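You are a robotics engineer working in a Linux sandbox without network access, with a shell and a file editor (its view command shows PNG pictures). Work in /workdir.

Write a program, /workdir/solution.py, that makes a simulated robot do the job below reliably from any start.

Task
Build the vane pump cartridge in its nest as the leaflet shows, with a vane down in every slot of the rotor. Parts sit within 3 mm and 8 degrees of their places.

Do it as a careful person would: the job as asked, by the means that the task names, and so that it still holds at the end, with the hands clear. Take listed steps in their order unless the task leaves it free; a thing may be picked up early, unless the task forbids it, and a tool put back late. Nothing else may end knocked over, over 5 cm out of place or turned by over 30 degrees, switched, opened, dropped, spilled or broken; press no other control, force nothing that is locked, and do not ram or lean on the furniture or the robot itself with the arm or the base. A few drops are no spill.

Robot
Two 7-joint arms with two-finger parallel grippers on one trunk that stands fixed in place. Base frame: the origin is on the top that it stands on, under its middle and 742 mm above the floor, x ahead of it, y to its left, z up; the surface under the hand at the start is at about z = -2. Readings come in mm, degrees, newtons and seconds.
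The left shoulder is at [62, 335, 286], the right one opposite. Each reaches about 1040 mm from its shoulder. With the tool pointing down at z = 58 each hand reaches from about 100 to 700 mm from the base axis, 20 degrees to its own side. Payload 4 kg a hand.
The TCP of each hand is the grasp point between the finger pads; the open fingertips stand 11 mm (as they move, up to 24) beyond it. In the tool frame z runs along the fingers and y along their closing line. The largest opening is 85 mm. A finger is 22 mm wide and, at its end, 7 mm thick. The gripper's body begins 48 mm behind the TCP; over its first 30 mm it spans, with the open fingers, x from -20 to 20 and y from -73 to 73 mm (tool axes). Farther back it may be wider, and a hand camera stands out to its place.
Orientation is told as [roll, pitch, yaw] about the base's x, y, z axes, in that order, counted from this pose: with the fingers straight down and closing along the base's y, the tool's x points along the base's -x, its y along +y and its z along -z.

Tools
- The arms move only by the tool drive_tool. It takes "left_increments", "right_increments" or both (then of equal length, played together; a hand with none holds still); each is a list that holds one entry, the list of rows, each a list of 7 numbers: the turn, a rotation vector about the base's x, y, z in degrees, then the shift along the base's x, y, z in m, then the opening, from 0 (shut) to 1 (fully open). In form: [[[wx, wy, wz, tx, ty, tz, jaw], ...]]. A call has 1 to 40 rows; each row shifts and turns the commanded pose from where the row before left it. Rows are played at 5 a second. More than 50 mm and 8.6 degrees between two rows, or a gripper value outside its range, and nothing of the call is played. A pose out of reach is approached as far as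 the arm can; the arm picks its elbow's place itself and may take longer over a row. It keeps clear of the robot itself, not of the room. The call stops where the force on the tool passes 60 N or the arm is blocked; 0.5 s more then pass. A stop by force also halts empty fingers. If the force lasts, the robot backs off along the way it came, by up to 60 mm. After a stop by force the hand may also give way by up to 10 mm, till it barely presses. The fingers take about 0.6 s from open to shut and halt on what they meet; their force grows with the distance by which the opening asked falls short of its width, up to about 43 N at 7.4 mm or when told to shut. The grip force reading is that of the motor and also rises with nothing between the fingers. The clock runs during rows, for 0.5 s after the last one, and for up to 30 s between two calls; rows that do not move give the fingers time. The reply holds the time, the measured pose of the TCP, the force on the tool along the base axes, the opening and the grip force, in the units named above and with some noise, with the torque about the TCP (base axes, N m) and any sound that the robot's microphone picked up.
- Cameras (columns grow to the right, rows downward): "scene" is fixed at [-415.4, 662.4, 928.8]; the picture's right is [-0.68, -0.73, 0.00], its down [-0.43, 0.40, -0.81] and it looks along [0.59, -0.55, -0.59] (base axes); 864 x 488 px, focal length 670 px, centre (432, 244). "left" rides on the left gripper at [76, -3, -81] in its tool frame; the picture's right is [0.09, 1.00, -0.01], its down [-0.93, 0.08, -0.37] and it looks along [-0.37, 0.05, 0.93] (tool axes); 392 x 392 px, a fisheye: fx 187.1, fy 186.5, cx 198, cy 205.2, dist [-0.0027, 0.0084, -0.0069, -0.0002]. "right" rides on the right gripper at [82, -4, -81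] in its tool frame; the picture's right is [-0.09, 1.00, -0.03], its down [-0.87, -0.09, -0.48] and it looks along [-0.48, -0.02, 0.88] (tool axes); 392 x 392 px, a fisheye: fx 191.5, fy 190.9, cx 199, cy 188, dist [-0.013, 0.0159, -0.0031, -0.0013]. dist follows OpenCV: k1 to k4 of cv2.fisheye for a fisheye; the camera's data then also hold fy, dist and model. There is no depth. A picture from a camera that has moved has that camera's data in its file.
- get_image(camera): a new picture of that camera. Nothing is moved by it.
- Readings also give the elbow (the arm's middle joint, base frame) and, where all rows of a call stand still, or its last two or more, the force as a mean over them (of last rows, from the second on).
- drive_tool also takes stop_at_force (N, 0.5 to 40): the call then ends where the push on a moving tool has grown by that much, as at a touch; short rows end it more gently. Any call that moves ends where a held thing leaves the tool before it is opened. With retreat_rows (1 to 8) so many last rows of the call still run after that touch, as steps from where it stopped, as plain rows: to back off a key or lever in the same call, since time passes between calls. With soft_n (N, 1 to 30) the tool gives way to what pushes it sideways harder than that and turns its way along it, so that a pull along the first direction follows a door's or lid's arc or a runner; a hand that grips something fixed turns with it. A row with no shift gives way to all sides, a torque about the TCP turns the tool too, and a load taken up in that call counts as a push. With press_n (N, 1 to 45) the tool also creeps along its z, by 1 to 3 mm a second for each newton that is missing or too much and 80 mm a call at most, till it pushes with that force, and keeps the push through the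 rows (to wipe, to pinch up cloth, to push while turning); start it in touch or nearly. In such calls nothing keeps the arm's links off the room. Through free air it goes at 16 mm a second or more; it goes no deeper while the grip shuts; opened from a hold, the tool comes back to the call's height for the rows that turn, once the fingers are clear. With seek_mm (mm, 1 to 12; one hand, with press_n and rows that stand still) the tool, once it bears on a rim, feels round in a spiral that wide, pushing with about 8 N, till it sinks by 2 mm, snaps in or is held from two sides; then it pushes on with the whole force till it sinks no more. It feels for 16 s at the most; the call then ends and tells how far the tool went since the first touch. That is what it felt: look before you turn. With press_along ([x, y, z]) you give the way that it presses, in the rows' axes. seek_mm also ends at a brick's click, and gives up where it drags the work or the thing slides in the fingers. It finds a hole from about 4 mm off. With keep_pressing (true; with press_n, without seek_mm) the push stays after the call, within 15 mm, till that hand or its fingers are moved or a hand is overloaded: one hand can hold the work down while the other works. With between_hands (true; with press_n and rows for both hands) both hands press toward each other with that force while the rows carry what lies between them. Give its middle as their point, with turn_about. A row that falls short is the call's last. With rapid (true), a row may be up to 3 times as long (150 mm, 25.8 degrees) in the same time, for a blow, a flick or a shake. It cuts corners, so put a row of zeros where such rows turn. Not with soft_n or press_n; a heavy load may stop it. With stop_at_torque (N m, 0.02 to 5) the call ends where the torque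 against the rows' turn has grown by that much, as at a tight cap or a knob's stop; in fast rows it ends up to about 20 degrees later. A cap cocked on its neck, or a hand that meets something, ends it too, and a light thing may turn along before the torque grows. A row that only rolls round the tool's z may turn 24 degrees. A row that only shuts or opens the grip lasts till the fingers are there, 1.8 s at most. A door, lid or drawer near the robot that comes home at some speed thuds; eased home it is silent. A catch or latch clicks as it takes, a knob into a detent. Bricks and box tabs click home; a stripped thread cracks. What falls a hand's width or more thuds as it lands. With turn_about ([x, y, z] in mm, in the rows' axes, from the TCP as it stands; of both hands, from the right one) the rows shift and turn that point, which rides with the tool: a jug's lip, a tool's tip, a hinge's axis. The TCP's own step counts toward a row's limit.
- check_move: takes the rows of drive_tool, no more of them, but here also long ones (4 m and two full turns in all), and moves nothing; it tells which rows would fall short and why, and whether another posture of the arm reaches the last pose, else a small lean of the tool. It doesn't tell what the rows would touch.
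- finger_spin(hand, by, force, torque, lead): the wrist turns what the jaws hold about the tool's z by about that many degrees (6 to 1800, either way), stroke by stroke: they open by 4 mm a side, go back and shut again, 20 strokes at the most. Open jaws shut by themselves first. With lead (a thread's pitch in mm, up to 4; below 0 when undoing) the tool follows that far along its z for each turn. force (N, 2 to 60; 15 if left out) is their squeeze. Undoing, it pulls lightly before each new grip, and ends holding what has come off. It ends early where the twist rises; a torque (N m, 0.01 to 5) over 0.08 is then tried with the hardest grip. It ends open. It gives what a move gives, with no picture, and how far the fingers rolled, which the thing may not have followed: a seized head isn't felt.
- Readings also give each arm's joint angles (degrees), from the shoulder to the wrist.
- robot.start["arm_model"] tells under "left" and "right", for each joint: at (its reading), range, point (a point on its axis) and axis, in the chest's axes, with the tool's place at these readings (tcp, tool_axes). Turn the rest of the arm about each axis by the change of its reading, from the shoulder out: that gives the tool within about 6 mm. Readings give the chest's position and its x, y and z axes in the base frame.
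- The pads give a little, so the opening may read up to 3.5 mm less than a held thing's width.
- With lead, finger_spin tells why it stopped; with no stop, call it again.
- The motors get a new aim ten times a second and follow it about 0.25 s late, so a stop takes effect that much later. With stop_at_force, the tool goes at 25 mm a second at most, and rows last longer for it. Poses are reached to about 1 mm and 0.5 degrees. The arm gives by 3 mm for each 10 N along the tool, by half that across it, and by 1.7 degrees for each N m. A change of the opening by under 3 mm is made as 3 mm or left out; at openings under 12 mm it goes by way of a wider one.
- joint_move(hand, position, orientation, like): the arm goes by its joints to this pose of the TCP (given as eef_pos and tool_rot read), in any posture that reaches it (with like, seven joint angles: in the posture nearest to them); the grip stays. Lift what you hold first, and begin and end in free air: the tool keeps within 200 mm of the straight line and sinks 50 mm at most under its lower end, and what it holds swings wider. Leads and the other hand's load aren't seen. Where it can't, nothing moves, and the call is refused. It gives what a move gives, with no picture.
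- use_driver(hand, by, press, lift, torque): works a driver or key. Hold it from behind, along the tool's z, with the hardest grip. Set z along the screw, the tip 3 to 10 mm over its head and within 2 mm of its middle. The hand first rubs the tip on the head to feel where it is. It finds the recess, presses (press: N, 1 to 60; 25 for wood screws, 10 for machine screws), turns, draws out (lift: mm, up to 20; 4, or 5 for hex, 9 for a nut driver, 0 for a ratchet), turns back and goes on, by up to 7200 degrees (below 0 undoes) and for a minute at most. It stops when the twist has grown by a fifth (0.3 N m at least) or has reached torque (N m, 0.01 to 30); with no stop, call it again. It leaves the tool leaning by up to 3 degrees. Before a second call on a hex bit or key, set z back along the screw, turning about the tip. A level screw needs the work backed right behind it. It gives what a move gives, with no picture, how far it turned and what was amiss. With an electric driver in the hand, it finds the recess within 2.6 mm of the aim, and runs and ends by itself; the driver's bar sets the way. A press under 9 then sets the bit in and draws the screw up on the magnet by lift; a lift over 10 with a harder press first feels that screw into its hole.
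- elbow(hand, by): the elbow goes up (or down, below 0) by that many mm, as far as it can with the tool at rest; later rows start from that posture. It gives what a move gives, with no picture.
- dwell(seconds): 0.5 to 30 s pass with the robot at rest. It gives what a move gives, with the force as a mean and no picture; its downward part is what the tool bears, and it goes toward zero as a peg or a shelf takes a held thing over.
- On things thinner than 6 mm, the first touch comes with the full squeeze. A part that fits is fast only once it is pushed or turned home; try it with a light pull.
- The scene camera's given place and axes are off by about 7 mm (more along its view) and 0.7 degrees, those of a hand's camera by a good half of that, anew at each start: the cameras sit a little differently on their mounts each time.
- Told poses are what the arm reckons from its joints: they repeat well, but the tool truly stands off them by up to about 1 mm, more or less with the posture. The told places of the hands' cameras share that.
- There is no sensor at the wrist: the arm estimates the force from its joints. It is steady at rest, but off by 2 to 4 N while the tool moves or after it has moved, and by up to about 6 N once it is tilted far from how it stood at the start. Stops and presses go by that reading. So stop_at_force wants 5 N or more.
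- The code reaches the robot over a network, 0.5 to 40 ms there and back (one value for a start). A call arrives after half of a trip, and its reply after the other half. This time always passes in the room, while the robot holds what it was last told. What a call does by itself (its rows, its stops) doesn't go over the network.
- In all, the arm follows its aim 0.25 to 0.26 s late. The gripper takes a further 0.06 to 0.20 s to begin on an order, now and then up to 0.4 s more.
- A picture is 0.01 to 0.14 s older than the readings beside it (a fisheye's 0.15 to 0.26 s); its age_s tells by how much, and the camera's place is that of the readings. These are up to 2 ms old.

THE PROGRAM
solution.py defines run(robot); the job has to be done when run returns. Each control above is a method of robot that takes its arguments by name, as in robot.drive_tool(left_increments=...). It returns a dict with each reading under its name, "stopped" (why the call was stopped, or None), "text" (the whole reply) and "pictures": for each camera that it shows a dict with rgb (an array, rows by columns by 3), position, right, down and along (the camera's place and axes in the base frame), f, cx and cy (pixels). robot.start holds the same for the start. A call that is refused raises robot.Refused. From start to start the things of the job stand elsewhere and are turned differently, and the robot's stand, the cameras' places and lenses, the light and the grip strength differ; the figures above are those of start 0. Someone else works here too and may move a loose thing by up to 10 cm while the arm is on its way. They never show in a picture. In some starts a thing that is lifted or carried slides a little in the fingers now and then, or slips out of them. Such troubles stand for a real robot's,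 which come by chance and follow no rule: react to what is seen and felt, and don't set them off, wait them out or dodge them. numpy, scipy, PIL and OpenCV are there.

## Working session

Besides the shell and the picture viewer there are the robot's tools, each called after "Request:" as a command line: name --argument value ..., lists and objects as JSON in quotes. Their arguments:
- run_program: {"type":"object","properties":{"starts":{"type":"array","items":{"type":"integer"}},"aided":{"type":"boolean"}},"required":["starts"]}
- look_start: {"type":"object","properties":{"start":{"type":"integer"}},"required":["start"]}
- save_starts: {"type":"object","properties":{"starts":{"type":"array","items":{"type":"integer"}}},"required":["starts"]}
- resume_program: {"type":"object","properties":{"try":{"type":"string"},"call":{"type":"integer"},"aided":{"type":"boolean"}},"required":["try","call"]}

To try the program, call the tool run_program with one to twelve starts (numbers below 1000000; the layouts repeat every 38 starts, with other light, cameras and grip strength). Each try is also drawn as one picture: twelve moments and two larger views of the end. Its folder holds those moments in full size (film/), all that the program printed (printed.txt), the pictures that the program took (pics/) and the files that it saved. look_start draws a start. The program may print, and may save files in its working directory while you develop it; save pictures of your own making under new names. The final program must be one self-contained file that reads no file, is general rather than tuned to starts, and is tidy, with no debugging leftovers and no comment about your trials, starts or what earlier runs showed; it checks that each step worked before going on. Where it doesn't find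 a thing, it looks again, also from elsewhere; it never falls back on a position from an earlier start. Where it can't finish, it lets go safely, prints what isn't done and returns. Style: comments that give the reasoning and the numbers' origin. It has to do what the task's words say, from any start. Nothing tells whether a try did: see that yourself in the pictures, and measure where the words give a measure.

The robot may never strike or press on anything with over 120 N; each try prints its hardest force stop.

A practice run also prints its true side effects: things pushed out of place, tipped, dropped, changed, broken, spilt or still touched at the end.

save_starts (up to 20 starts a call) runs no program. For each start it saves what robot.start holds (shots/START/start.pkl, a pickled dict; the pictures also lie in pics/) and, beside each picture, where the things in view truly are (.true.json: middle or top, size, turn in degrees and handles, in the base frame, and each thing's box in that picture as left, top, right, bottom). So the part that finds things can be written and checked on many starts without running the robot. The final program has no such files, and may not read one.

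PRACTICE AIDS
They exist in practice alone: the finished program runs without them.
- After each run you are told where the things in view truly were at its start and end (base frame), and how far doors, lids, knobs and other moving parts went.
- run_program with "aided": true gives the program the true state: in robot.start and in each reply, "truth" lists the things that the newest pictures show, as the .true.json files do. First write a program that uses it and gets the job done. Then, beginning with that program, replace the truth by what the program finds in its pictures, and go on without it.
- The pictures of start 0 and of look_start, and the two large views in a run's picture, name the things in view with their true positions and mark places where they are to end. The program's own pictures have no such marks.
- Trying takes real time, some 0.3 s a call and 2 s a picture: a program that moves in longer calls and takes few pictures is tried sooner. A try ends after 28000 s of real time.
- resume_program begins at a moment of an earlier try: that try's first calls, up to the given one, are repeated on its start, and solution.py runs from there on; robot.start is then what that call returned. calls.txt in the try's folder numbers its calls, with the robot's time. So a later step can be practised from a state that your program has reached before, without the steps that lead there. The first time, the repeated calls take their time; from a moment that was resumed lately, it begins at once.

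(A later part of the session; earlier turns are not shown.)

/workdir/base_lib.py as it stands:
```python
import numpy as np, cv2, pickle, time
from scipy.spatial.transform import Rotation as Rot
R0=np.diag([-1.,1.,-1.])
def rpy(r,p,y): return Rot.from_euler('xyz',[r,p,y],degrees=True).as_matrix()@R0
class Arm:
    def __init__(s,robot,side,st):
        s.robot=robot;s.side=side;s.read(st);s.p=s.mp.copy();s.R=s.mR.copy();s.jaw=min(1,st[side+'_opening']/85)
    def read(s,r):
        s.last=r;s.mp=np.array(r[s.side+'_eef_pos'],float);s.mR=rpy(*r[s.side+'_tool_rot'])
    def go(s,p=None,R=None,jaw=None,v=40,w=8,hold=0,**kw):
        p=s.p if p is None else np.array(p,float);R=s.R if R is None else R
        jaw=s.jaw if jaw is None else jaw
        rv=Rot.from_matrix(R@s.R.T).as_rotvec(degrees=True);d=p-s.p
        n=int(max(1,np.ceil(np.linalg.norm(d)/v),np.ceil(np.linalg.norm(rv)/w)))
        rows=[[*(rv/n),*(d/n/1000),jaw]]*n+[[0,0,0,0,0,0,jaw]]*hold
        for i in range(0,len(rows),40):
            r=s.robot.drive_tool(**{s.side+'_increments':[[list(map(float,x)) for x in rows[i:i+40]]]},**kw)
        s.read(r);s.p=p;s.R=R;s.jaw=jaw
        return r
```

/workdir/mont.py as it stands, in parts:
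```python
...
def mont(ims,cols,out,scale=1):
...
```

```bash
cd /workdir; cat $(ls -d runs/*start0 | tail -1)/o.txt | tr -s ' '
```

```text
rep6 [0. 0. 0.] pos [ 0.2 0. -0.3] [0.0, -0.1, 179.9] 
rep6 [0. 0. 0.] pos [ 0.3 0.4 -0.4] [0.0, -0.1, 179.9] 
rep6 [0. 0. 0.] pos [ 0.3 0.3 -0.1] [0.0, -0.1, 179.9] 
rep6 [0. 0. 0.] pos [ 0.5 0.1 -0.3] [0.1, -0.1, 179.9] 
shift y [0. 0. 0.] pos [-0.3 0.7 -0.6] [0.0, -0.1, 179.9] 
shift y [0. 0.2 0. ] pos [ 0.3 0.8 -0.6] [0.0, -0.1, 179.9] 
shift y [0. 0.4 0. ] pos [ 0. 0.4 -0.7] [0.0, -0.1, 179.9] 
shift y [0. 0.6 0. ] pos [-0.2 0.8 -0.5] [0.1, 0.0, 179.9] 
shift y [0. 0.8 0. ] pos [ 0.3 0.9 -0.1] [0.0, -0.1, 179.9] 
shift y [0. 1. 0.] pos [ 0.1 1.5 -0.5] [0.0, -0.1, 179.9] 
shift y [0. 1.2 0. ] pos [ 0. 1.9 -0.1] [0.0, -0.1, 179.9] 
shift y [0. 1.4 0. ] pos [ 0.1 1.9 -0.8] [0.0, -0.1, 179.9] 
shift x [0. 0. 0.] pos [ 0.5 0.1 -0.4] [0.1, 0.0, 179.9] 
shift x [0.2 0. 0. ] pos [ 0.4 0.3 -0.2] [0.1, 0.0, 179.9] 
shift x [0.4 0. 0. ] pos [ 0.7 0.4 -0.8] [0.0, -0.1, 179.9] 
shift x [0.6 0. 0. ] pos [ 0.8 0.5 -0.8] [0.0, -0.1, 179.9] 
shift x [0.8 0. 0. ] pos [ 1.2 0.5 -0.1] [0.0, -0.1, 179.9] 
shift x [1. 0. 0.] pos [ 1. 0. -0.2] [0.1, 0.0, 179.9] 
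shift x [1.2 0. 0. ] pos [ 1.1 0.2 -0.8] [0.0, -0.1, 179.9] 
shift x [1.4 0. 0. ] pos [ 1.8 0. -0.5] [0.1, -0.1, 179.9] 
diag y [0. 0. 0.] pos [-0.1 0.4 -0.2] [0.1, 0.0, 179.9] 
diag y [0. 0.2 0. ] pos [ 0.3 0.6 -0.5] [0.0, 0.0, 179.9] 
diag y [0. 0.4 0. ] pos [ 0. 0.3 -1. ] [0.0, 0.0, 179.9] 
diag y [0. 0.6 0. ] pos [ 0. 1.4 -0.2] [0.1, 0.0, 179.9] 
diag y [0. 0.8 0. ] pos [ 0.3 1.2 -0.6] [0.0, 0.0, 179.9] 
diag y [0. 1. 0.] pos [ 0.3 1.5 -0.4] [0.0, -0.1, 179.9] 
diag y [0. 1.2 0. ] pos [ 0.5 1.8 -0.5] [0.0, 0.0, 179.9] 
diag y [0. 1.4 0. ] pos [-0.3 1.3 -0.7] [0.1, 0.0, 179.9] 
line [0.3 0. 0. ] pos [ 0.6 0. -0.3] [0.1, 0.0, 179.9] [40.5, 28.6, -15.8, 106.5, 10.3, 46.2, -61.5]
line [0.6 0. 0. ] pos [ 0.6 0. -0.4] [0.1, 0.0, 179.9] [40.5, 28.6, -15.8, 106.5, 10.3, 46.2, -61.5]
line [0.9 0. 0. ] pos [ 0.6 0. -0.3] [0.1, 0.0, 179.9] [40.5, 28.6, -15.8, 106.5, 10.3, 46.2, -61.5]
line [1.2 0. 0. ] pos [ 1.4 0.8 -0.3] [0.1, 0.0, 179.9] [40.4, 28.6, -15.8, 106.6, 10.3, 46.1, -61.4]
line [1.5 0. 0. ] pos [ 1.4 0.8 -0.2] [0.1, 0.0, 179.9] [40.4, 28.6, -15.8, 106.6, 10.3, 46.1, -61.4]
line [1.8 0. 0. ] pos [ 2.1 -0.1 -0.4] [0.1, 0.0, 179.9] [40.4, 28.7, -15.7, 106.4, 10.3, 46.2, -61.4]
line [2.1 0. 0. ] pos [ 2.1 -0.1 -0.4] [0.1, 0.0, 179.9] [40.4, 28.7, -15.7, 106.4, 10.3, 46.2, -61.4]
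line [2.4 0. 0. ] pos [ 2.1 -0.1 -0.3] [0.1, 0.0, 179.9] [40.4, 28.7, -15.7, 106.4, 10.3, 46.2, -61.4]
line [2.7 0. 0. ] pos [ 2.8 0.8 -0.3] [0.1, 0.0, 179.9] [40.3, 28.7, -15.7, 106.4, 10.3, 46.2, -61.2]
line [3. 0. 0.] pos [ 2.8 0.7 -0.2] [0.1, 0.0, 179.9] [40.3, 28.7, -15.7, 106.4, 10.3, 46.2, -61.2]
line [3.3 0. 0. ] pos [ 3.6 0.1 -0.4] [0.1, 0.0, 179.9] [40.3, 28.8, -15.7, 106.2, 10.3, 46.3, -61.2]
line [3.6 0. 0. ] pos [ 3.6 0.1 -0.4] [0.1, 0.0, 179.9] [40.3, 28.8, -15.7, 106.2, 10.3, 46.3, -61.2]
line [3.9 0. 0. ] pos [ 3.6 0.1 -0.4] [0.1, 0.0, 179.9] [40.3, 28.8, -15.7, 106.2, 10.3, 46.3, -61.2]
line [4.2 0. 0. ] pos [ 4.2 0.9 -0.4] [0.1, 0.0, 179.9] [40.1, 28.8, -15.7, 106.2, 10.3, 46.3, -61.1]
dwell [4.2 0. 0. ] pos [ 4.2 0.9 -0.4] [0.1, 0.0, 179.9] 
desc [ 0. 0. 20.] pos [-0.1 0.2 19.7] [0.1, 0.0, 179.9] 
desc [ 0. 0. 17.5] pos [-0.1 0.4 17.2] [0.1, -0.1, 179.9] 
desc [ 0. 0. 15.] pos [ 0.3 -0.1 14.6] [0.1, 0.0, 179.9] 
desc [ 0. 0. 12.5] pos [ 0. -0. 12.3] [0.1, 0.0, 179.9] 
desc [ 0. 0. 10.] pos [0.2 0.1 9.9] [0.1, 0.0, 179.9] 
desc [0. 0. 7.5] pos [0.1 0.1 7.7] [0.1, 0.0, 179.9] 
desc [0. 0. 5.] pos [ 0.3 -0. 4.9] [0.1, 0.0, 179.9] 
desc [0. 0. 2.5] pos [0.3 0. 2.6] [0.1, 0.0, 179.9] 
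desc [0. 0. 0.] pos [ 0.3 -0.1 -0.1] [0.1, 0.0, 179.9] 
```

```bash
cd /workdir
cat > e4.py <<'E'
def run(robot):
    st=robot.start
    T={t['name']:t for t in st['truth']}
    B=T['cartridge base plate'];c=np.array(B['centre'][:2]);zb=B['foot_top_z'][0];a=np.radians(B['yaw'])
    s=T['vane cartridge kit board']['size'][0]/600
    ex=np.array([np.cos(a),np.sin(a)]);ey=np.array([-ex[1],ex[0]])
    A={k:Arm(robot,k,st) for k in('left','right')}
    sh={'left':np.array([62,335]),'right':np.array([62,-335])}
    az=lambda k,p:np.degrees(np.arctan2(*(np.array(p[:2])-sh[k])[::-1]))
    log=[];truth={}
    def shot(a,tag):
        r=robot.get_image(camera=a.side)
        log.append(dict(tag=tag,side=a.side,pic=r['pictures'][a.side],p=a.mp,R=a.mR,cmd=a.p,open=a.last[a.side+'_opening'],q=a.last[a.side+'_joint angles'],elbow=a.last[a.side+'_elbow']))
        for t in r['truth']: truth[(t['name'],tuple(t.get('centre',())))]=t
    for t in st['truth']: truth[(t['name'],tuple(t.get('centre',())))]=t
    home={}
    for k,m in A.items():
        p=m.p.copy();p[2]=340;m.go(p);z=az(k,p)
        robot.joint_move(hand=k,position=list(map(float,p)),orientation=[0,0,float((z+360)%360-180)],like=[float(-z if k=='left' else z),25,0,80,0,75,0])
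        m.R=rpy(0,0,180+z);home[k]=(p,m.R)
    def view(k,cam,z,yaw,tag,jaw=1):
        m=A[k];y=np.radians(yaw)
        p=np.array(cam)+78*np.array([np.cos(y),np.sin(y)])
        if np.hypot(np.linalg.norm(p-sh[k]),z+24)>722: return
        if np.linalg.norm(p-m.p[:2])>3 and min(z,m.p[2])<zb+95:
            h=max(zb+100,min(z,m.p[2]))
            if m.p[2]<h: m.go([*m.p[:2],h])
            if z<h: m.go([*p,h],rpy(0,0,yaw))
        m.go([*p,z],rpy(0,0,yaw),jaw=jaw,hold=2);shot(m,tag)
    racks=c+s*(178*ex-40*ey)
    near=lambda p:min(sh,key=lambda k:np.linalg.norm(np.array(p[:2])-sh[k]))
    for k,m in A.items():
        if np.linalg.norm(c-sh[k])>760: continue
        y0=180+az(k,c)
        view(k,c,zb+200,y0,'over')
        for d,o,z in ((0,(0,0),90),(55,(0,0),90),(-55,(0,0),90),(0,(60,0),90),(0,(-60,0),90),(0,(0,60),90),(0,(0,-60),90),(0,(0,0),55)):
            view(k,c+o,zb+z,y0+d,'nest')
        for j in (1,.5,0):
            view(k,c-60*ey+78*np.array([np.cos(np.radians(y0-180)),np.sin(np.radians(y0-180))]),zb+100,y0,'fing',j)
        m.go(jaw=1,hold=2)
        for n in ('slotted rotor','cam ring','top port plate'):
            q=np.array(T[n]['centre'][:2])
            if near(q)!=k: continue
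            y1=180+az(k,q)
            view(k,q,zb+100,y1,n);view(k,q+(45,20),zb+100,y1,n);view(k,q+(-5,-25),zb+75,y1,n)
        if near(racks)==k:
            y1=B['yaw']+90+(180 if np.cos(np.radians(B['yaw']+90-180-az(k,racks)))<0 else 0)
            view(k,racks,zb+130,y1,'racks')
            for u,v in ((110,15),(178,15),(245,15),(245,-95),(178,-95),(110,-95),(140,-40),(215,-40)):
                view(k,c+s*(u*ex+v*ey),zb+55,y1,'vanes')
        m.go([*m.p[:2],max(m.p[2],zb+110)]);m.go(*home[k])
    pickle.dump(dict(log=log,truth=list(truth.values()),start={k:v for k,v in st.items()}),open('log.pkl','wb'))
E
cat base_lib.py e4.py > solution.py
```

```text
(no output)
```

Request:
run_program --starts '[0,1,4,6,7,9,13,17,25,26,28,30]' --aided true

```text
start 0: the program ran to its end; ended at 147 s after 144 calls; force stops 0; side effects: none; picture: runs/007_start0/film.png
truly, at the start (base frame, mm): slotted rotor middle [237.0, 218.0, 22.0], turned -176.0 degrees; cam ring middle [392.0, 34.0, 22.0], turned -80.0 degrees; pump vane middle [233.0, -110.0, 22.0], turned -177.0 degrees; pump vane middle [232.0, -156.0, 22.0], turned 178.0 degrees; pump vane middle [231.0, -201.0, 22.0], turned -4.0 degrees; pump vane middle [230.0, -247.0, 22.0], turned 179.0 degrees; pump vane middle [317.0, -92.0, 22.0], turned -1.0 degrees; pump vane middle [313.0, -158.0, 22.0], turned 179.0 degrees; pump vane middle [312.0, -203.0, 22.0], turned 179.0 degrees; pump vane middle [311.0, -249.0, 22.0], turned -178.0 degrees; top port plate middle [282.0, 101.0, 22.0], turned -90.0 degrees; vane cartridge leaflet middle [557.0, 123.0, 130.0], turned -89.0 degrees; cartridge base plate middle [317.0, -1.0, 38.0], turned -91.0 degrees; blue works t-shirt middle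 [686.0, -233.0, 36.0], its own corners (two of the hem, then the upper outer ends) [[627.0, -352.0, -1.0], [662.0, -277.0, -1.0], [752.0, -255.0, -1.0], [556.0, -298.0, -1.0]], the middle of its top edge [711.0, -115.0, -1.0], 14% lying open; vane cartridge kit board middle [271.0, 0.0, 9.0], turned -91.0 degrees
truly, at the end (base frame, mm): slotted rotor middle [237.0, 218.0, 22.0], turned -176.0 degrees; cam ring middle [392.0, 34.0, 22.0], turned -80.0 degrees; pump vane middle [233.0, -110.0, 22.0], turned -177.0 degrees; pump vane middle [232.0, -156.0, 22.0], turned 178.0 degrees; pump vane middle [231.0, -201.0, 22.0], turned -4.0 degrees; pump vane middle [230.0, -247.0, 22.0], turned 179.0 degrees; pump vane middle [317.0, -92.0, 22.0], turned -1.0 degrees; pump vane middle [313.0, -158.0, 22.0], turned 179.0 degrees; top port plate middle [282.0, 101.0, 22.0], turned -90.0 degrees; vane cartridge leaflet middle [557.0, 123.0, 130.0], turned -89.0 degrees; cartridge base plate middle [317.0, -1.0, 38.0], turned -91.0 degrees; vane cartridge kit board middle [271.0, 0.0, 9.0], turned -91.0 degrees; blue works t-shirt middle [686.0, -233.0, 36.0], its own corners (two of the hem, then the upper outer ends) [[627.0, -352.0, -1.0], [662.0, -277.0, -1.0], [752.0, -255.0, -1.0], [556.0, -298.0, -1.0]], the middle of its top edge [711.0, -115.0, -1.0], 14% lying open
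truly, parts that move: cylinder spares box left side turns from 90 (shut) to 0 (open) degrees: 0 at the start, 0 to 0 on the way, 0 at the end; cylinder spares box left back ear turns from 90 (shut) to 0 (open) degrees: 0 at the start, 0 to 0 on the way, 0 at the end

start 1: the program ran to its end; ended at 143 s after 144 calls; force stops 0; side effects: none; picture: runs/007_start1/film.png
truly, at the start (base frame, mm): slotted rotor middle [266.0, 64.0, 19.0], turned 120.0 degrees; cam ring middle [351.0, 144.0, 19.0], turned 83.0 degrees; pump vane middle [311.0, -115.0, 19.0], turned 6.0 degrees; pump vane middle [316.0, -164.0, 19.0], turned 6.0 degrees; pump vane middle [297.0, -215.0, 19.0], turned -169.0 degrees; pump vane middle [328.0, -261.0, 21.0], turned 7.0 degrees; pump vane middle [396.0, -107.0, 19.0], turned 5.0 degrees; pump vane middle [401.0, -156.0, 19.0], turned 6.0 degrees; pump vane middle [406.0, -204.0, 19.0], turned 6.0 degrees; pump vane middle [414.0, -253.0, 23.0], turned 9.0 degrees; top port plate middle [456.0, 151.0, 19.0], turned 168.0 degrees; cartridge base plate middle [385.0, 11.0, 37.0], turned -84.0 degrees; vane cartridge leaflet middle [664.0, 196.0, 126.0], turned -88.0 degrees; vane cartridge kit board middle [336.0, 7.0, 5.0], turned -84.0 degrees; blue works t-shirt middle [777.0, -173.0, 32.0], its own corners (two of the hem, then the upper outer ends) [[734.0, -298.0, -5.0], [758.0, -219.0, -5.0], [845.0, -185.0, -6.0], [656.0, -253.0, -6.0]], the middle of its top edge [787.0, -52.0, -5.0], 14% lying open
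truly, at the end (base frame, mm): slotted rotor middle [266.0, 64.0, 19.0], turned 120.0 degrees; cam ring middle [351.0, 144.0, 19.0], turned 83.0 degrees; pump vane middle [311.0, -115.0, 19.0], turned 6.0 degrees; pump vane middle [328.0, -261.0, 21.0], turned 7.0 degrees; pump vane middle [396.0, -107.0, 19.0], turned 5.0 degrees; pump vane middle [414.0, -253.0, 23.0], turned 9.0 degrees; top port plate middle [456.0, 151.0, 19.0], turned 168.0 degrees; cartridge base plate middle [385.0, 11.0, 37.0], turned -84.0 degrees; vane cartridge leaflet middle [664.0, 196.0, 126.0], turned -88.0 degrees; vane cartridge kit board middle [336.0, 7.0, 5.0], turned -84.0 degrees

start 4: the program ran to its end; ended at 142 s after 144 calls; force stops 0; side effects: none; picture: runs/007_start4/film.png
truly, at the start (base frame, mm): slotted rotor middle [363.0, 224.0, 21.0], turned -75.0 degrees; cam ring middle [407.0, 59.0, 21.0], turned -113.0 degrees; pump vane middle [236.0, -125.0, 21.0], turned 0.0 degrees; pump vane middle [237.0, -171.0, 21.0], turned -179.0 degrees; pump vane middle [237.0, -216.0, 21.0], turned -179.0 degrees; pump vane middle [214.0, -258.0, 21.0], turned 178.0 degrees; pump vane middle [317.0, -124.0, 21.0], turned -179.0 degrees; pump vane middle [318.0, -170.0, 21.0], turned 1.0 degrees; top port plate middle [411.0, 139.0, 21.0], turned -25.0 degrees; blue works t-shirt middle [693.0, -232.0, 36.0], its own corners (two of the hem, then the upper outer ends) [[638.0, -353.0, -1.0], [670.0, -277.0, -1.0], [760.0, -251.0, -2.0], [565.0, -301.0, -2.0]], the middle of its top edge [714.0, -113.0, -1.0], 14% lying open; vane cartridge leaflet middle [585.0, 134.0, 130.0], turned -89.0 degrees; cartridge base plate middle [316.0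, -12.0, 38.0], turned -89.0 degrees; vane cartridge kit board middle [271.0, -13.0, 8.0], turned -89.0 degrees
truly, at the end (base frame, mm): slotted rotor middle [363.0, 224.0, 21.0], turned -75.0 degrees; cam ring middle [407.0, 59.0, 21.0], turned -113.0 degrees; pump vane middle [236.0, -125.0, 21.0], turned 0.0 degrees; pump vane middle [214.0, -258.0, 21.0], turned 178.0 degrees; pump vane middle [317.0, -124.0, 21.0], turned -179.0 degrees; top port plate middle [411.0, 139.0, 21.0], turned -25.0 degrees; vane cartridge leaflet middle [585.0, 134.0, 130.0], turned -89.0 degrees; cartridge base plate middle [316.0, -12.0, 38.0], turned -89.0 degrees; vane cartridge kit board middle [271.0, -13.0, 8.0], turned -89.0 degrees; blue works t-shirt middle [693.0, -232.0, 36.0], its own corners (two of the hem, then the upper outer ends) [[638.0, -353.0, -1.0], [670.0, -277.0, -1.0], [760.0, -251.0, -2.0], [565.0, -301.0, -2.0]], the middle of its top edge [714.0, -113.0, -1.0], 14% lying open

start 6: the program ran to its end; ended at 103 s after 103 calls; force stops 0; side effects: none; picture: runs/007_start6/film.png
truly, at the start (base frame, mm): slotted rotor middle [361.0, -708.0, 20.0], turned -18.0 degrees; cam ring middle [377.0, -556.0, 20.0], turned 36.0 degrees; pump vane middle [755.0, -338.0, 20.0], turned 140.0 degrees; pump vane middle [657.0, -319.0, 21.0], turned 141.0 degrees; pump vane middle [689.0, -283.0, 20.0], turned 140.0 degrees; top port plate middle [436.0, -456.0, 20.0], turned -58.0 degrees; cartridge base plate middle [520.0, -484.0, 37.0], turned 50.0 degrees; vane cartridge kit board middle [556.0, -516.0, 6.0], turned 50.0 degrees; vane cartridge leaflet middle [208.0, -422.0, 127.0], turned 54.0 degrees; blue works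 t-shirt middle [378.0, -74.0, 33.0], its own corners (two of the hem, then the upper outer ends) [[498.0, -19.0, -4.0], [425.0, -55.0, -4.0], [340.0, -17.0, -5.0], [520.0, -105.0, -5.0]], the middle of its top edge [285.0, -151.0, -4.0], 14% lying open
truly, at the end (base frame, mm): slotted rotor middle [361.0, -708.0, 20.0], turned -18.0 degrees; cam ring middle [377.0, -556.0, 20.0], turned 36.0 degrees; pump vane middle [661.0, -449.0, 20.0], turned 140.0 degrees; pump vane middle [693.0, -412.0, 20.0], turned 140.0 degrees; pump vane middle [723.0, -376.0, 20.0], turned -40.0 degrees; pump vane middle [755.0, -338.0, 20.0], turned 140.0 degrees; pump vane middle [624.0, -396.0, 20.0], turned -44.0 degrees; pump vane middle [626.0, -358.0, 20.0], turned 140.0 degrees; pump vane middle [657.0, -319.0, 21.0], turned 141.0 degrees; pump vane middle [689.0, -283.0, 20.0], turned 140.0 degrees; top port plate middle [436.0, -456.0, 20.0], turned -58.0 degrees; cartridge base plate middle [520.0, -484.0, 37.0], turned 50.0 degrees; blue works t-shirt middle [378.0, -74.0, 33.0], its own corners (two of the hem, then the upper outer ends) [[498.0, -19.0, -4.0], [425.0, -55.0, -4.0], [340.0, -17.0, -5.0], [520.0, -105.0, -5.0]], the middle of its top edge [285.0, -151.0, -4.0], 14% lying open; vane cartridge kit board middle [556.0, -516.0, 6.0], turned 50.0 degrees; vane cartridge leaflet middle [208.0, -422.0, 127.0], turned 54.0 degrees

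start 7: the program ran to its end; ended at 143 s after 144 calls; force stops 0; side effects: none; picture: runs/007_start7/film.png
truly, at the start (base frame, mm): slotted rotor middle [253.0, 241.0, 21.0], turned -69.0 degrees; cam ring middle [335.0, 79.0, 21.0], turned 44.0 degrees; pump vane middle [233.0, -164.0, 21.0], turned -177.0 degrees; pump vane middle [236.0, -225.0, 21.0], turned -7.0 degrees; pump vane middle [257.0, -259.0, 21.0], turned 1.0 degrees; pump vane middle [311.0, -115.0, 21.0], turned 164.0 degrees; pump vane middle [316.0, -205.0, 21.0], turned 175.0 degrees; pump vane middle [313.0, -269.0, 21.0], turned -173.0 degrees; top port plate middle [411.0, -72.0, 21.0], turned 13.0 degrees; cartridge base plate middle [332.0, -20.0, 36.0], turned -89.0 degrees; vane cartridge leaflet middle [602.0, 117.0, 130.0], turned -90.0 degrees; vane cartridge kit board middle [288.0, -20.0, 8.0], turned -89.0 degrees; blue works t-shirt middle [711.0, -238.0, 36.0], its own corners (two of the hem, then the upper outer ends) [[657.0, -359.0, -1.0], [688.0, -283.0, -1.0], [778.0, -257.0, -2.0], [584.0, -307.0, -2.0]], the middle of its top edge [732.0, -119.0, -1.0], 14% lying open
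truly, at the end (base frame, mm): slotted rotor middle [253.0, 241.0, 21.0], turned -69.0 degrees; cam ring middle [335.0, 79.0, 21.0], turned 44.0 degrees; pump vane middle [255.0, -127.0, 21.0], turned 5.0 degrees; pump vane middle [233.0, -164.0, 21.0], turned -177.0 degrees; pump vane middle [236.0, -225.0, 21.0], turned -7.0 degrees; pump vane middle [257.0, -259.0, 21.0], turned 1.0 degrees; pump vane middle [311.0, -115.0, 21.0], turned 164.0 degrees; pump vane middle [334.0, -170.0, 21.0], turned -180.0 degrees; pump vane middle [316.0, -205.0, 21.0], turned 175.0 degrees; pump vane middle [313.0, -269.0, 21.0], turned -173.0 degrees; top port plate middle [411.0, -72.0, 21.0], turned 13.0 degrees; cartridge base plate middle [332.0, -20.0, 36.0], turned -89.0 degrees; vane cartridge leaflet middle [602.0, 117.0, 130.0], turned -90.0 degrees; vane cartridge kit board middle [288.0, -20.0, 8.0], turned -89.0 degrees

start 9: the program ran to its end; ended at 144 s after 144 calls; force stops 0; side effects: none; picture: runs/007_start9/film.png
truly, at the start (base frame, mm): slotted rotor middle [276.0, 161.0, 14.0], turned 130.0 degrees; cam ring middle [444.0, 100.0, 9.0], turned -67.0 degrees; pump vane middle [278.0, -90.0, 14.0], turned -175.0 degrees; pump vane middle [283.0, -133.0, 14.0], turned -172.0 degrees; pump vane middle [288.0, -175.0, 14.0], turned -173.0 degrees; pump vane middle [293.0, -218.0, 14.0], turned -176.0 degrees; pump vane middle [353.0, -81.0, 14.0], turned -173.0 degrees; pump vane middle [358.0, -124.0, 14.0], turned -173.0 degrees; pump vane middle [364.0, -166.0, 14.0], turned -173.0 degrees; pump vane middle [369.0, -209.0, 14.0], turned -173.0 degrees; top port plate middle [448.0, -36.0, 11.0], turned 15.0 degrees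; vane cartridge leaflet middle [599.0, 210.0, 124.0], turned -88.0 degrees; cartridge base plate middle [341.0, 23.0, 29.0], turned -83.0 degrees; vane cartridge kit board middle [299.0, 18.0, 1.0], turned -83.0 degrees; blue works t-shirt middle [742.0, -154.0, 30.0], its own corners (two of the hem, then the upper outer ends) [[701.0, -280.0, -8.0], [724.0, -201.0, -7.0], [810.0, -166.0, -8.0], [623.0, -236.0, -8.0]], the middle of its top edge [750.0, -33.0, -7.0], 14% lying open
truly, at the end (base frame, mm): slotted rotor middle [276.0, 161.0, 14.0], turned 130.0 degrees; cam ring middle [444.0, 100.0, 9.0], turned -67.0 degrees; pump vane middle [278.0, -90.0, 14.0], turned -175.0 degrees; pump vane middle [283.0, -133.0, 14.0], turned -172.0 degrees; pump vane middle [288.0, -175.0, 14.0], turned -173.0 degrees; pump vane middle [353.0, -81.0, 14.0], turned -173.0 degrees; pump vane middle [358.0, -124.0, 14.0], turned -173.0 degrees; top port plate middle [448.0, -36.0, 11.0], turned 15.0 degrees; vane cartridge leaflet middle [599.0, 210.0, 124.0], turned -88.0 degrees; cartridge base plate middle [341.0, 23.0, 29.0], turned -83.0 degrees; vane cartridge kit board middle [299.0, 18.0, 1.0], turned -83.0 degrees; blue works t-shirt middle [742.0, -154.0, 30.0], its own corners (two of the hem, then the upper outer ends) [[701.0, -280.0, -8.0], [724.0, -201.0, -7.0], [810.0, -166.0, -8.0], [623.0, -236.0, -8.0]], the middle of its top edge [750.0, -33.0, -7.0], 14% lying open

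start 13: the program ran to its end; ended at 131 s after 132 calls; force stops 0; side effects: none; picture: runs/007_start13/film.png
truly, at the start (base frame, mm): slotted rotor middle [746.0, -175.0, 17.0], turned -89.0 degrees; cam ring middle [567.0, 12.0, 15.0], turned -162.0 degrees; top port plate middle [739.0, -81.0, 17.0], turned 29.0 degrees; vane cartridge leaflet middle [390.0, -140.0, 126.0], turned 97.0 degrees; blue works t-shirt middle [267.0, 233.0, 32.0], its own corners (two of the hem, then the upper outer ends) [[311.0, 357.0, -5.0], [286.0, 279.0, -5.0], [199.0, 245.0, -5.0], [388.0, 312.0, -5.0]], the middle of its top edge [257.0, 112.0, -5.0], 14% lying open; cartridge base plate middle [663.0, 47.0, 33.0], turned 96.0 degrees; 46 mm guide ring middle [230.0, -518.0, 162.0], turned 96.0 degrees; vane cartridge kit board middle [707.0, 51.0, 4.0], turned 96.0 degrees; grey tray middle [437.0, -578.0, 177.0], turned 96.0 degrees
truly, at the end (base frame, mm): slotted rotor middle [746.0, -175.0, 17.0], turned -89.0 degrees; cam ring middle [567.0, 12.0, 15.0], turned -162.0 degrees; pump vane middle [731.0, 162.0, 17.0], turned 6.0 degrees; pump vane middle [727.0, 206.0, 17.0], turned 6.0 degrees; pump vane middle [722.0, 250.0, 17.0], turned -171.0 degrees; pump vane middle [731.0, 317.0, 17.0], turned -173.0 degrees; pump vane middle [653.0, 154.0, 17.0], turned 6.0 degrees; pump vane middle [649.0, 198.0, 17.0], turned -177.0 degrees; pump vane middle [644.0, 242.0, 17.0], turned 3.0 degrees; pump vane middle [640.0, 286.0, 17.0], turned 9.0 degrees; top port plate middle [739.0, -81.0, 17.0], turned 29.0 degrees; vane cartridge leaflet middle [390.0, -140.0, 126.0], turned 97.0 degrees; blue works t-shirt middle [267.0, 233.0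, 32.0], its own corners (two of the hem, then the upper outer ends) [[311.0, 357.0, -5.0], [286.0, 279.0, -5.0], [199.0, 245.0, -5.0], [388.0, 312.0, -5.0]], the middle of its top edge [257.0, 112.0, -5.0], 14% lying open; cartridge base plate middle [663.0, 47.0, 33.0], turned 96.0 degrees

start 17: the program crashed; ended at 0 s after 0 calls; force stops 0; side effects: none; picture: runs/007_start17/film.png
truly, at the start (base frame, mm): slotted rotor middle [735.0, -238.0, 22.0], turned -169.0 degrees; cam ring middle [654.0, -171.0, 22.0], turned 162.0 degrees; pump vane middle [698.0, 137.0, 22.0], turned 155.0 degrees; top port plate middle [613.0, -97.0, 22.0], turned -140.0 degrees; vane cartridge leaflet middle [394.0, -147.0, 133.0], turned 104.0 degrees; blue works t-shirt middle [290.0, 223.0, 39.0], its own corners (two of the hem, then the upper outer ends) [[337.0, 347.0, 1.0], [310.0, 269.0, 2.0], [222.0, 238.0, 1.0], [413.0, 301.0, 1.0]], the middle of its top edge [278.0, 103.0, 2.0], 14% lying open; 46 mm guide ring middle [238.0, -526.0, 167.0], turned 94.0 degrees; cartridge base plate middle [685.0, 30.0, 37.0], turned 94.0 degrees
truly, at the end (base frame, mm): slotted rotor middle [735.0, -238.0, 22.0], turned -169.0 degrees; cam ring middle [654.0, -171.0, 22.0], turned 162.0 degrees; pump vane middle [698.0, 137.0, 22.0], turned 155.0 degrees; top port plate middle [613.0, -97.0, 22.0], turned -140.0 degrees; vane cartridge leaflet middle [394.0, -147.0, 133.0], turned 104.0 degrees; blue works t-shirt middle [290.0, 223.0, 39.0], its own corners (two of the hem, then the upper outer ends) [[337.0, 347.0, 1.0], [310.0, 269.0, 2.0], [222.0, 238.0, 1.0], [413.0, 301.0, 1.0]], the middle of its top edge [278.0, 103.0, 2.0], 14%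 lying open; 46 mm guide ring middle [238.0, -526.0, 167.0], turned 94.0 degrees; cartridge base plate middle [685.0, 30.0, 37.0], turned 94.0 degrees
Traceback (most recent call last):
  File "solution.py", line 24, in run
    s=T['vane cartridge kit board']['size'][0]/600
      ~^^^^^^^^^^^^^^^^^^^^^^^^^^^^
KeyError: 'vane cartridge kit board'

start 25: the program ran to its end; ended at 144 s after 144 calls; force stops 0; side effects: none; picture: runs/007_start25/film.png
truly, at the start (base frame, mm): slotted rotor middle [322.0, 278.0, 15.0], turned -154.0 degrees; cam ring middle [439.0, 166.0, 15.0], turned -127.0 degrees; pump vane middle [285.0, -105.0, 14.0], turned 178.0 degrees; pump vane middle [244.0, -156.0, 14.0], turned -176.0 degrees; pump vane middle [261.0, -196.0, 14.0], turned 178.0 degrees; pump vane middle [282.0, -228.0, 14.0], turned 174.0 degrees; pump vane middle [343.0, -112.0, 14.0], turned 0.0 degrees; pump vane middle [359.0, -154.0, 14.0], turned 167.0 degrees; pump vane middle [317.0, -219.0, 14.0], turned -172.0 degrees; pump vane middle [316.0, -237.0, 14.0], turned 180.0 degrees; top port plate middle [439.0, 52.0, 15.0], turned 119.0 degrees; vane cartridge leaflet middle [639.0, 144.0, 124.0], turned -87.0 degrees; cartridge base plate middle [347.0, -6.0, 30.0], turned -92.0 degrees; vane cartridge kit board middle [304.0, -4.0, 2.0], turned -92.0 degrees; blue works t-shirt middle [714.0, -245.0, 30.0], its own corners (two of the hem, then the upper outer ends) [[653.0, -362.0, -7.0], [689.0, -288.0, -7.0], [780.0, -267.0, -8.0], [583.0, -307.0, -8.0]], the middle of its top edge [741.0, -126.0, -7.0], 14% lying open
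truly, at the end (base frame, mm): slotted rotor middle [322.0, 278.0, 15.0], turned -154.0 degrees; cam ring middle [439.0, 166.0, 15.0], turned -127.0 degrees; pump vane middle [285.0, -105.0, 14.0], turned 178.0 degrees; pump vane middle [244.0, -156.0, 14.0], turned -176.0 degrees; pump vane middle [261.0, -196.0, 14.0], turned 178.0 degrees; pump vane middle [282.0, -228.0, 14.0], turned 174.0 degrees; pump vane middle [343.0, -112.0, 14.0], turned 0.0 degrees; pump vane middle [359.0, -154.0, 14.0], turned 167.0 degrees; pump vane middle [317.0, -219.0, 14.0], turned -172.0 degrees; pump vane middle [316.0, -237.0, 14.0], turned 180.0 degrees; top port plate middle [439.0, 52.0, 15.0], turned 119.0 degrees; vane cartridge leaflet middle [639.0, 144.0, 124.0], turned -87.0 degrees; cartridge base plate middle [347.0, -6.0, 30.0], turned -92.0 degrees; blue works t-shirt middle [714.0, -245.0, 30.0], its own corners (two of the hem, then the upper outer ends) [[653.0, -362.0, -7.0], [689.0, -288.0, -7.0], [780.0, -267.0, -8.0], [583.0, -307.0, -8.0]], the middle of its top edge [741.0, -126.0, -7.0], 14% lying open; vane cartridge kit board middle [304.0, -4.0, 2.0], turned -92.0 degrees

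start 26: the program ran to its end; ended at 139 s after 144 calls; force stops 0; side effects: none; picture: runs/007_start26/film.png
truly, at the start (base frame, mm): slotted rotor middle [268.0, 99.0, 25.0], turned -69.0 degrees; cam ring middle [426.0, -26.0, 26.0], turned 168.0 degrees; pump vane middle [243.0, -145.0, 25.0], turned -3.0 degrees; pump vane middle [261.0, -180.0, 25.0], turned -171.0 degrees; pump vane middle [240.0, -242.0, 26.0], turned -2.0 degrees; pump vane middle [236.0, -289.0, 25.0], turned 177.0 degrees; pump vane middle [329.0, -149.0, 25.0], turned -3.0 degrees; pump vane middle [327.0, -197.0, 25.0], turned -3.0 degrees; pump vane middle [324.0, -246.0, 25.0], turned -2.0 degrees; pump vane middle [322.0, -294.0, 25.0], turned -3.0 degrees; top port plate middle [343.0, 148.0, 26.0], turned -82.0 degrees; vane cartridge leaflet middle [635.0, 114.0, 132.0], turned -96.0 degrees; cartridge base plate middle [335.0, -29.0, 43.0], turned -93.0 degrees; blue works t-shirt middle [696.0, -269.0, 38.0], its own corners (two of the hem, then the upper outer ends) [[634.0, -386.0, 1.0], [670.0, -312.0, 1.0], [761.0, -292.0, 1.0], [564.0, -331.0, 1.0]], the middle of its top edge [723.0, -151.0, 1.0], 14% lying open; vane cartridge kit board middle [286.0, -27.0, 12.0], turned -93.0 degrees
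truly, at the end (base frame, mm): slotted rotor middle [268.0, 99.0, 25.0], turned -69.0 degrees; cam ring middle [426.0, -26.0, 26.0], turned 168.0 degrees; pump vane middle [240.0, -242.0, 26.0], turned -2.0 degrees; pump vane middle [236.0, -289.0, 25.0], turned 177.0 degrees; pump vane middle [324.0, -246.0, 25.0], turned -2.0 degrees; top port plate middle [343.0, 148.0, 26.0], turned -82.0 degrees; vane cartridge leaflet middle [635.0, 114.0, 132.0], turned -96.0 degrees; cartridge base plate middle [335.0, -29.0, 43.0], turned -93.0 degrees; vane cartridge kit board middle [286.0, -27.0, 12.0], turned -93.0 degrees; blue works t-shirt middle [696.0, -269.0, 38.0], its own corners (two of the hem, then the upper outer ends) [[634.0, -386.0, 1.0], [670.0, -312.0, 1.0], [761.0, -292.0, 1.0], [564.0, -331.0, 1.0]], the middle of its top edge [723.0, -151.0, 1.0], 14% lying open

start 28: the program ran to its end; ended at 143 s after 144 calls; force stops 0; side effects: none; picture: runs/007_start28/film.png
truly, at the start (base frame, mm): slotted rotor middle [404.0, 220.0, 21.0], turned 167.0 degrees; cam ring middle [370.0, 155.0, 21.0], turned 37.0 degrees; pump vane middle [277.0, -108.0, 21.0], turned -178.0 degrees; pump vane middle [279.0, -152.0, 21.0], turned -176.0 degrees; pump vane middle [281.0, -196.0, 21.0], turned 2.0 degrees; pump vane middle [283.0, -239.0, 21.0], turned -178.0 degrees; pump vane middle [355.0, -105.0, 21.0], turned -178.0 degrees; pump vane middle [357.0, -149.0, 21.0], turned -179.0 degrees; pump vane middle [359.0, -192.0, 21.0], turned -1.0 degrees; pump vane middle [361.0, -236.0, 21.0], turned -178.0 degrees; top port plate middle [424.0, 127.0, 21.0], turned -130.0 degrees; vane cartridge leaflet middle [636.0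, 165.0, 130.0], turned -93.0 degrees; cartridge base plate middle [351.0, 2.0, 37.0], turned -88.0 degrees; vane cartridge kit board middle [307.0, 0.0, 8.0], turned -88.0 degrees; blue works t-shirt middle [736.0, -205.0, 36.0], its own corners (two of the hem, then the upper outer ends) [[685.0, -327.0, -1.0], [715.0, -250.0, -1.0], [803.0, -222.0, -1.0], [611.0, -278.0, -1.0]], the middle of its top edge [753.0, -85.0, -1.0], 14% lying open
truly, at the end (base frame, mm): slotted rotor middle [404.0, 220.0, 21.0], turned 167.0 degrees; cam ring middle [370.0, 155.0, 21.0], turned 37.0 degrees; pump vane middle [277.0, -108.0, 21.0], turned -178.0 degrees; pump vane middle [279.0, -152.0, 21.0], turned -176.0 degrees; pump vane middle [355.0, -105.0, 21.0], turned -178.0 degrees; top port plate middle [424.0, 127.0, 21.0], turned -130.0 degrees; vane cartridge leaflet middle [636.0, 165.0, 130.0], turned -93.0 degrees; cartridge base plate middle [351.0, 2.0, 37.0], turned -88.0 degrees; vane cartridge kit board middle [307.0, 0.0, 8.0], turned -88.0 degrees; blue works t-shirt middle [736.0, -205.0, 36.0], its own corners (two of the hem, then the upper outer ends) [[685.0, -327.0, -1.0], [715.0, -250.0, -1.0], [803.0, -222.0, -1.0], [611.0, -278.0, -1.0]], the middle of its top edge [753.0, -85.0, -1.0], 14% lying open

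start 30: the program ran to its end; ended at 144 s after 144 calls; force stops 0; side effects: none; picture: runs/007_start30/film.png
truly, at the start (base frame, mm): slotted rotor middle [246.0, -11.0, 14.0], turned 39.0 degrees; cam ring middle [400.0, -3.0, 14.0], turned -179.0 degrees; pump vane middle [233.0, -143.0, 14.0], turned 174.0 degrees; pump vane middle [229.0, -184.0, 14.0], turned 170.0 degrees; pump vane middle [224.0, -225.0, 14.0], turned 174.0 degrees; pump vane middle [220.0, -267.0, 14.0], turned 170.0 degrees; pump vane middle [325.0, -142.0, 14.0], turned 174.0 degrees; pump vane middle [302.0, -192.0, 14.0], turned 174.0 degrees; pump vane middle [298.0, -233.0, 14.0], turned -6.0 degrees; pump vane middle [293.0, -275.0, 14.0], turned 174.0 degrees; top port plate middle [436.0, 142.0, 12.0], turned -37.0 degrees; vane cartridge leaflet middle [593.0, 87.0, 125.0], turned -101.0 degrees; blue works t-shirt middle [670.0, -311.0, 31.0], its own corners (two of the hem, then the upper outer ends) [[602.0, -425.0, -6.0], [642.0, -353.0, -6.0], [734.0, -338.0, -7.0], [536.0, -365.0, -7.0]], the middle of its top edge [705.0, -195.0, -6.0], 14% lying open; cartridge base plate middle [317.0, -49.0, 29.0], turned -96.0 degrees; vane cartridge kit board middle [276.0, -45.0, 2.0], turned -96.0 degrees
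truly, at the end (base frame, mm): slotted rotor middle [246.0, -11.0, 14.0], turned 39.0 degrees; cam ring middle [400.0, -3.0, 14.0], turned -179.0 degrees; pump vane middle [233.0, -143.0, 14.0], turned 174.0 degrees; pump vane middle [229.0, -184.0, 14.0], turned 170.0 degrees; pump vane middle [224.0, -225.0, 14.0], turned 174.0 degrees; pump vane middle [220.0, -267.0, 14.0], turned 170.0 degrees; pump vane middle [325.0, -142.0, 14.0], turned 174.0 degrees; pump vane middle [302.0, -192.0, 14.0], turned 174.0 degrees; pump vane middle [298.0, -233.0, 14.0], turned -6.0 degrees; pump vane middle [293.0, -275.0, 14.0], turned 174.0 degrees; top port plate middle [436.0, 142.0, 12.0], turned -37.0 degrees; vane cartridge leaflet middle [593.0, 87.0, 125.0], turned -101.0 degrees; cartridge base plate middle [317.0, -49.0, 29.0], turned -96.0 degrees; blue works t-shirt middle [670.0, -311.0, 31.0], its own corners (two of the hem, then the upper outer ends) [[602.0, -425.0, -6.0], [642.0, -353.0, -6.0], [734.0, -338.0, -7.0], [536.0, -365.0, -7.0]], the middle of its top edge [705.0, -195.0, -6.0], 14% lying open; vane cartridge kit board middle [276.0, -45.0, 2.0], turned -96.0 degrees
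```

```bash
cd /workdir; cat > data.py <<'E'
import pickle,numpy as np,glob
S=[0,1,4,6,7,9,13,25,26,28,30]
def load(s,run='007'):
    d=pickle.load(open(f'runs/{run}_start{s}/log.pkl','rb'))
    d['T']={t['name']:t for t in d['truth']};d['V']=[t for t in d['truth'] if t['name']=='pump vane']
    d['s']=d['T']['vane cartridge kit board']['size'][0]/600
    B=d['T']['cartridge base plate'];d['c']=np.array([*B['centre'][:2],B['foot_top_z'][0]]);d['yaw']=B['yaw']
    return d
def views(d,tag,side=None): return [l for l in d['log'] if l['tag']==tag and side in(None,l['side'])]
E
python3 -c "
from data import *;from mont import *
ims=[]
for s in (1,7,13,25,26,28):
    d=load(s);v=views(d,'vanes');print(s,len(v))
    ims+=[v[2][ 'pic']['rgb'][20:300,30:360],v[-2]['pic']['rgb'][20:300,30:360]]
mont(ims,4,'v/a.png',1.5)
"
```

```text
1 8
7 8
13 8
25 8
26 8
28 8
```

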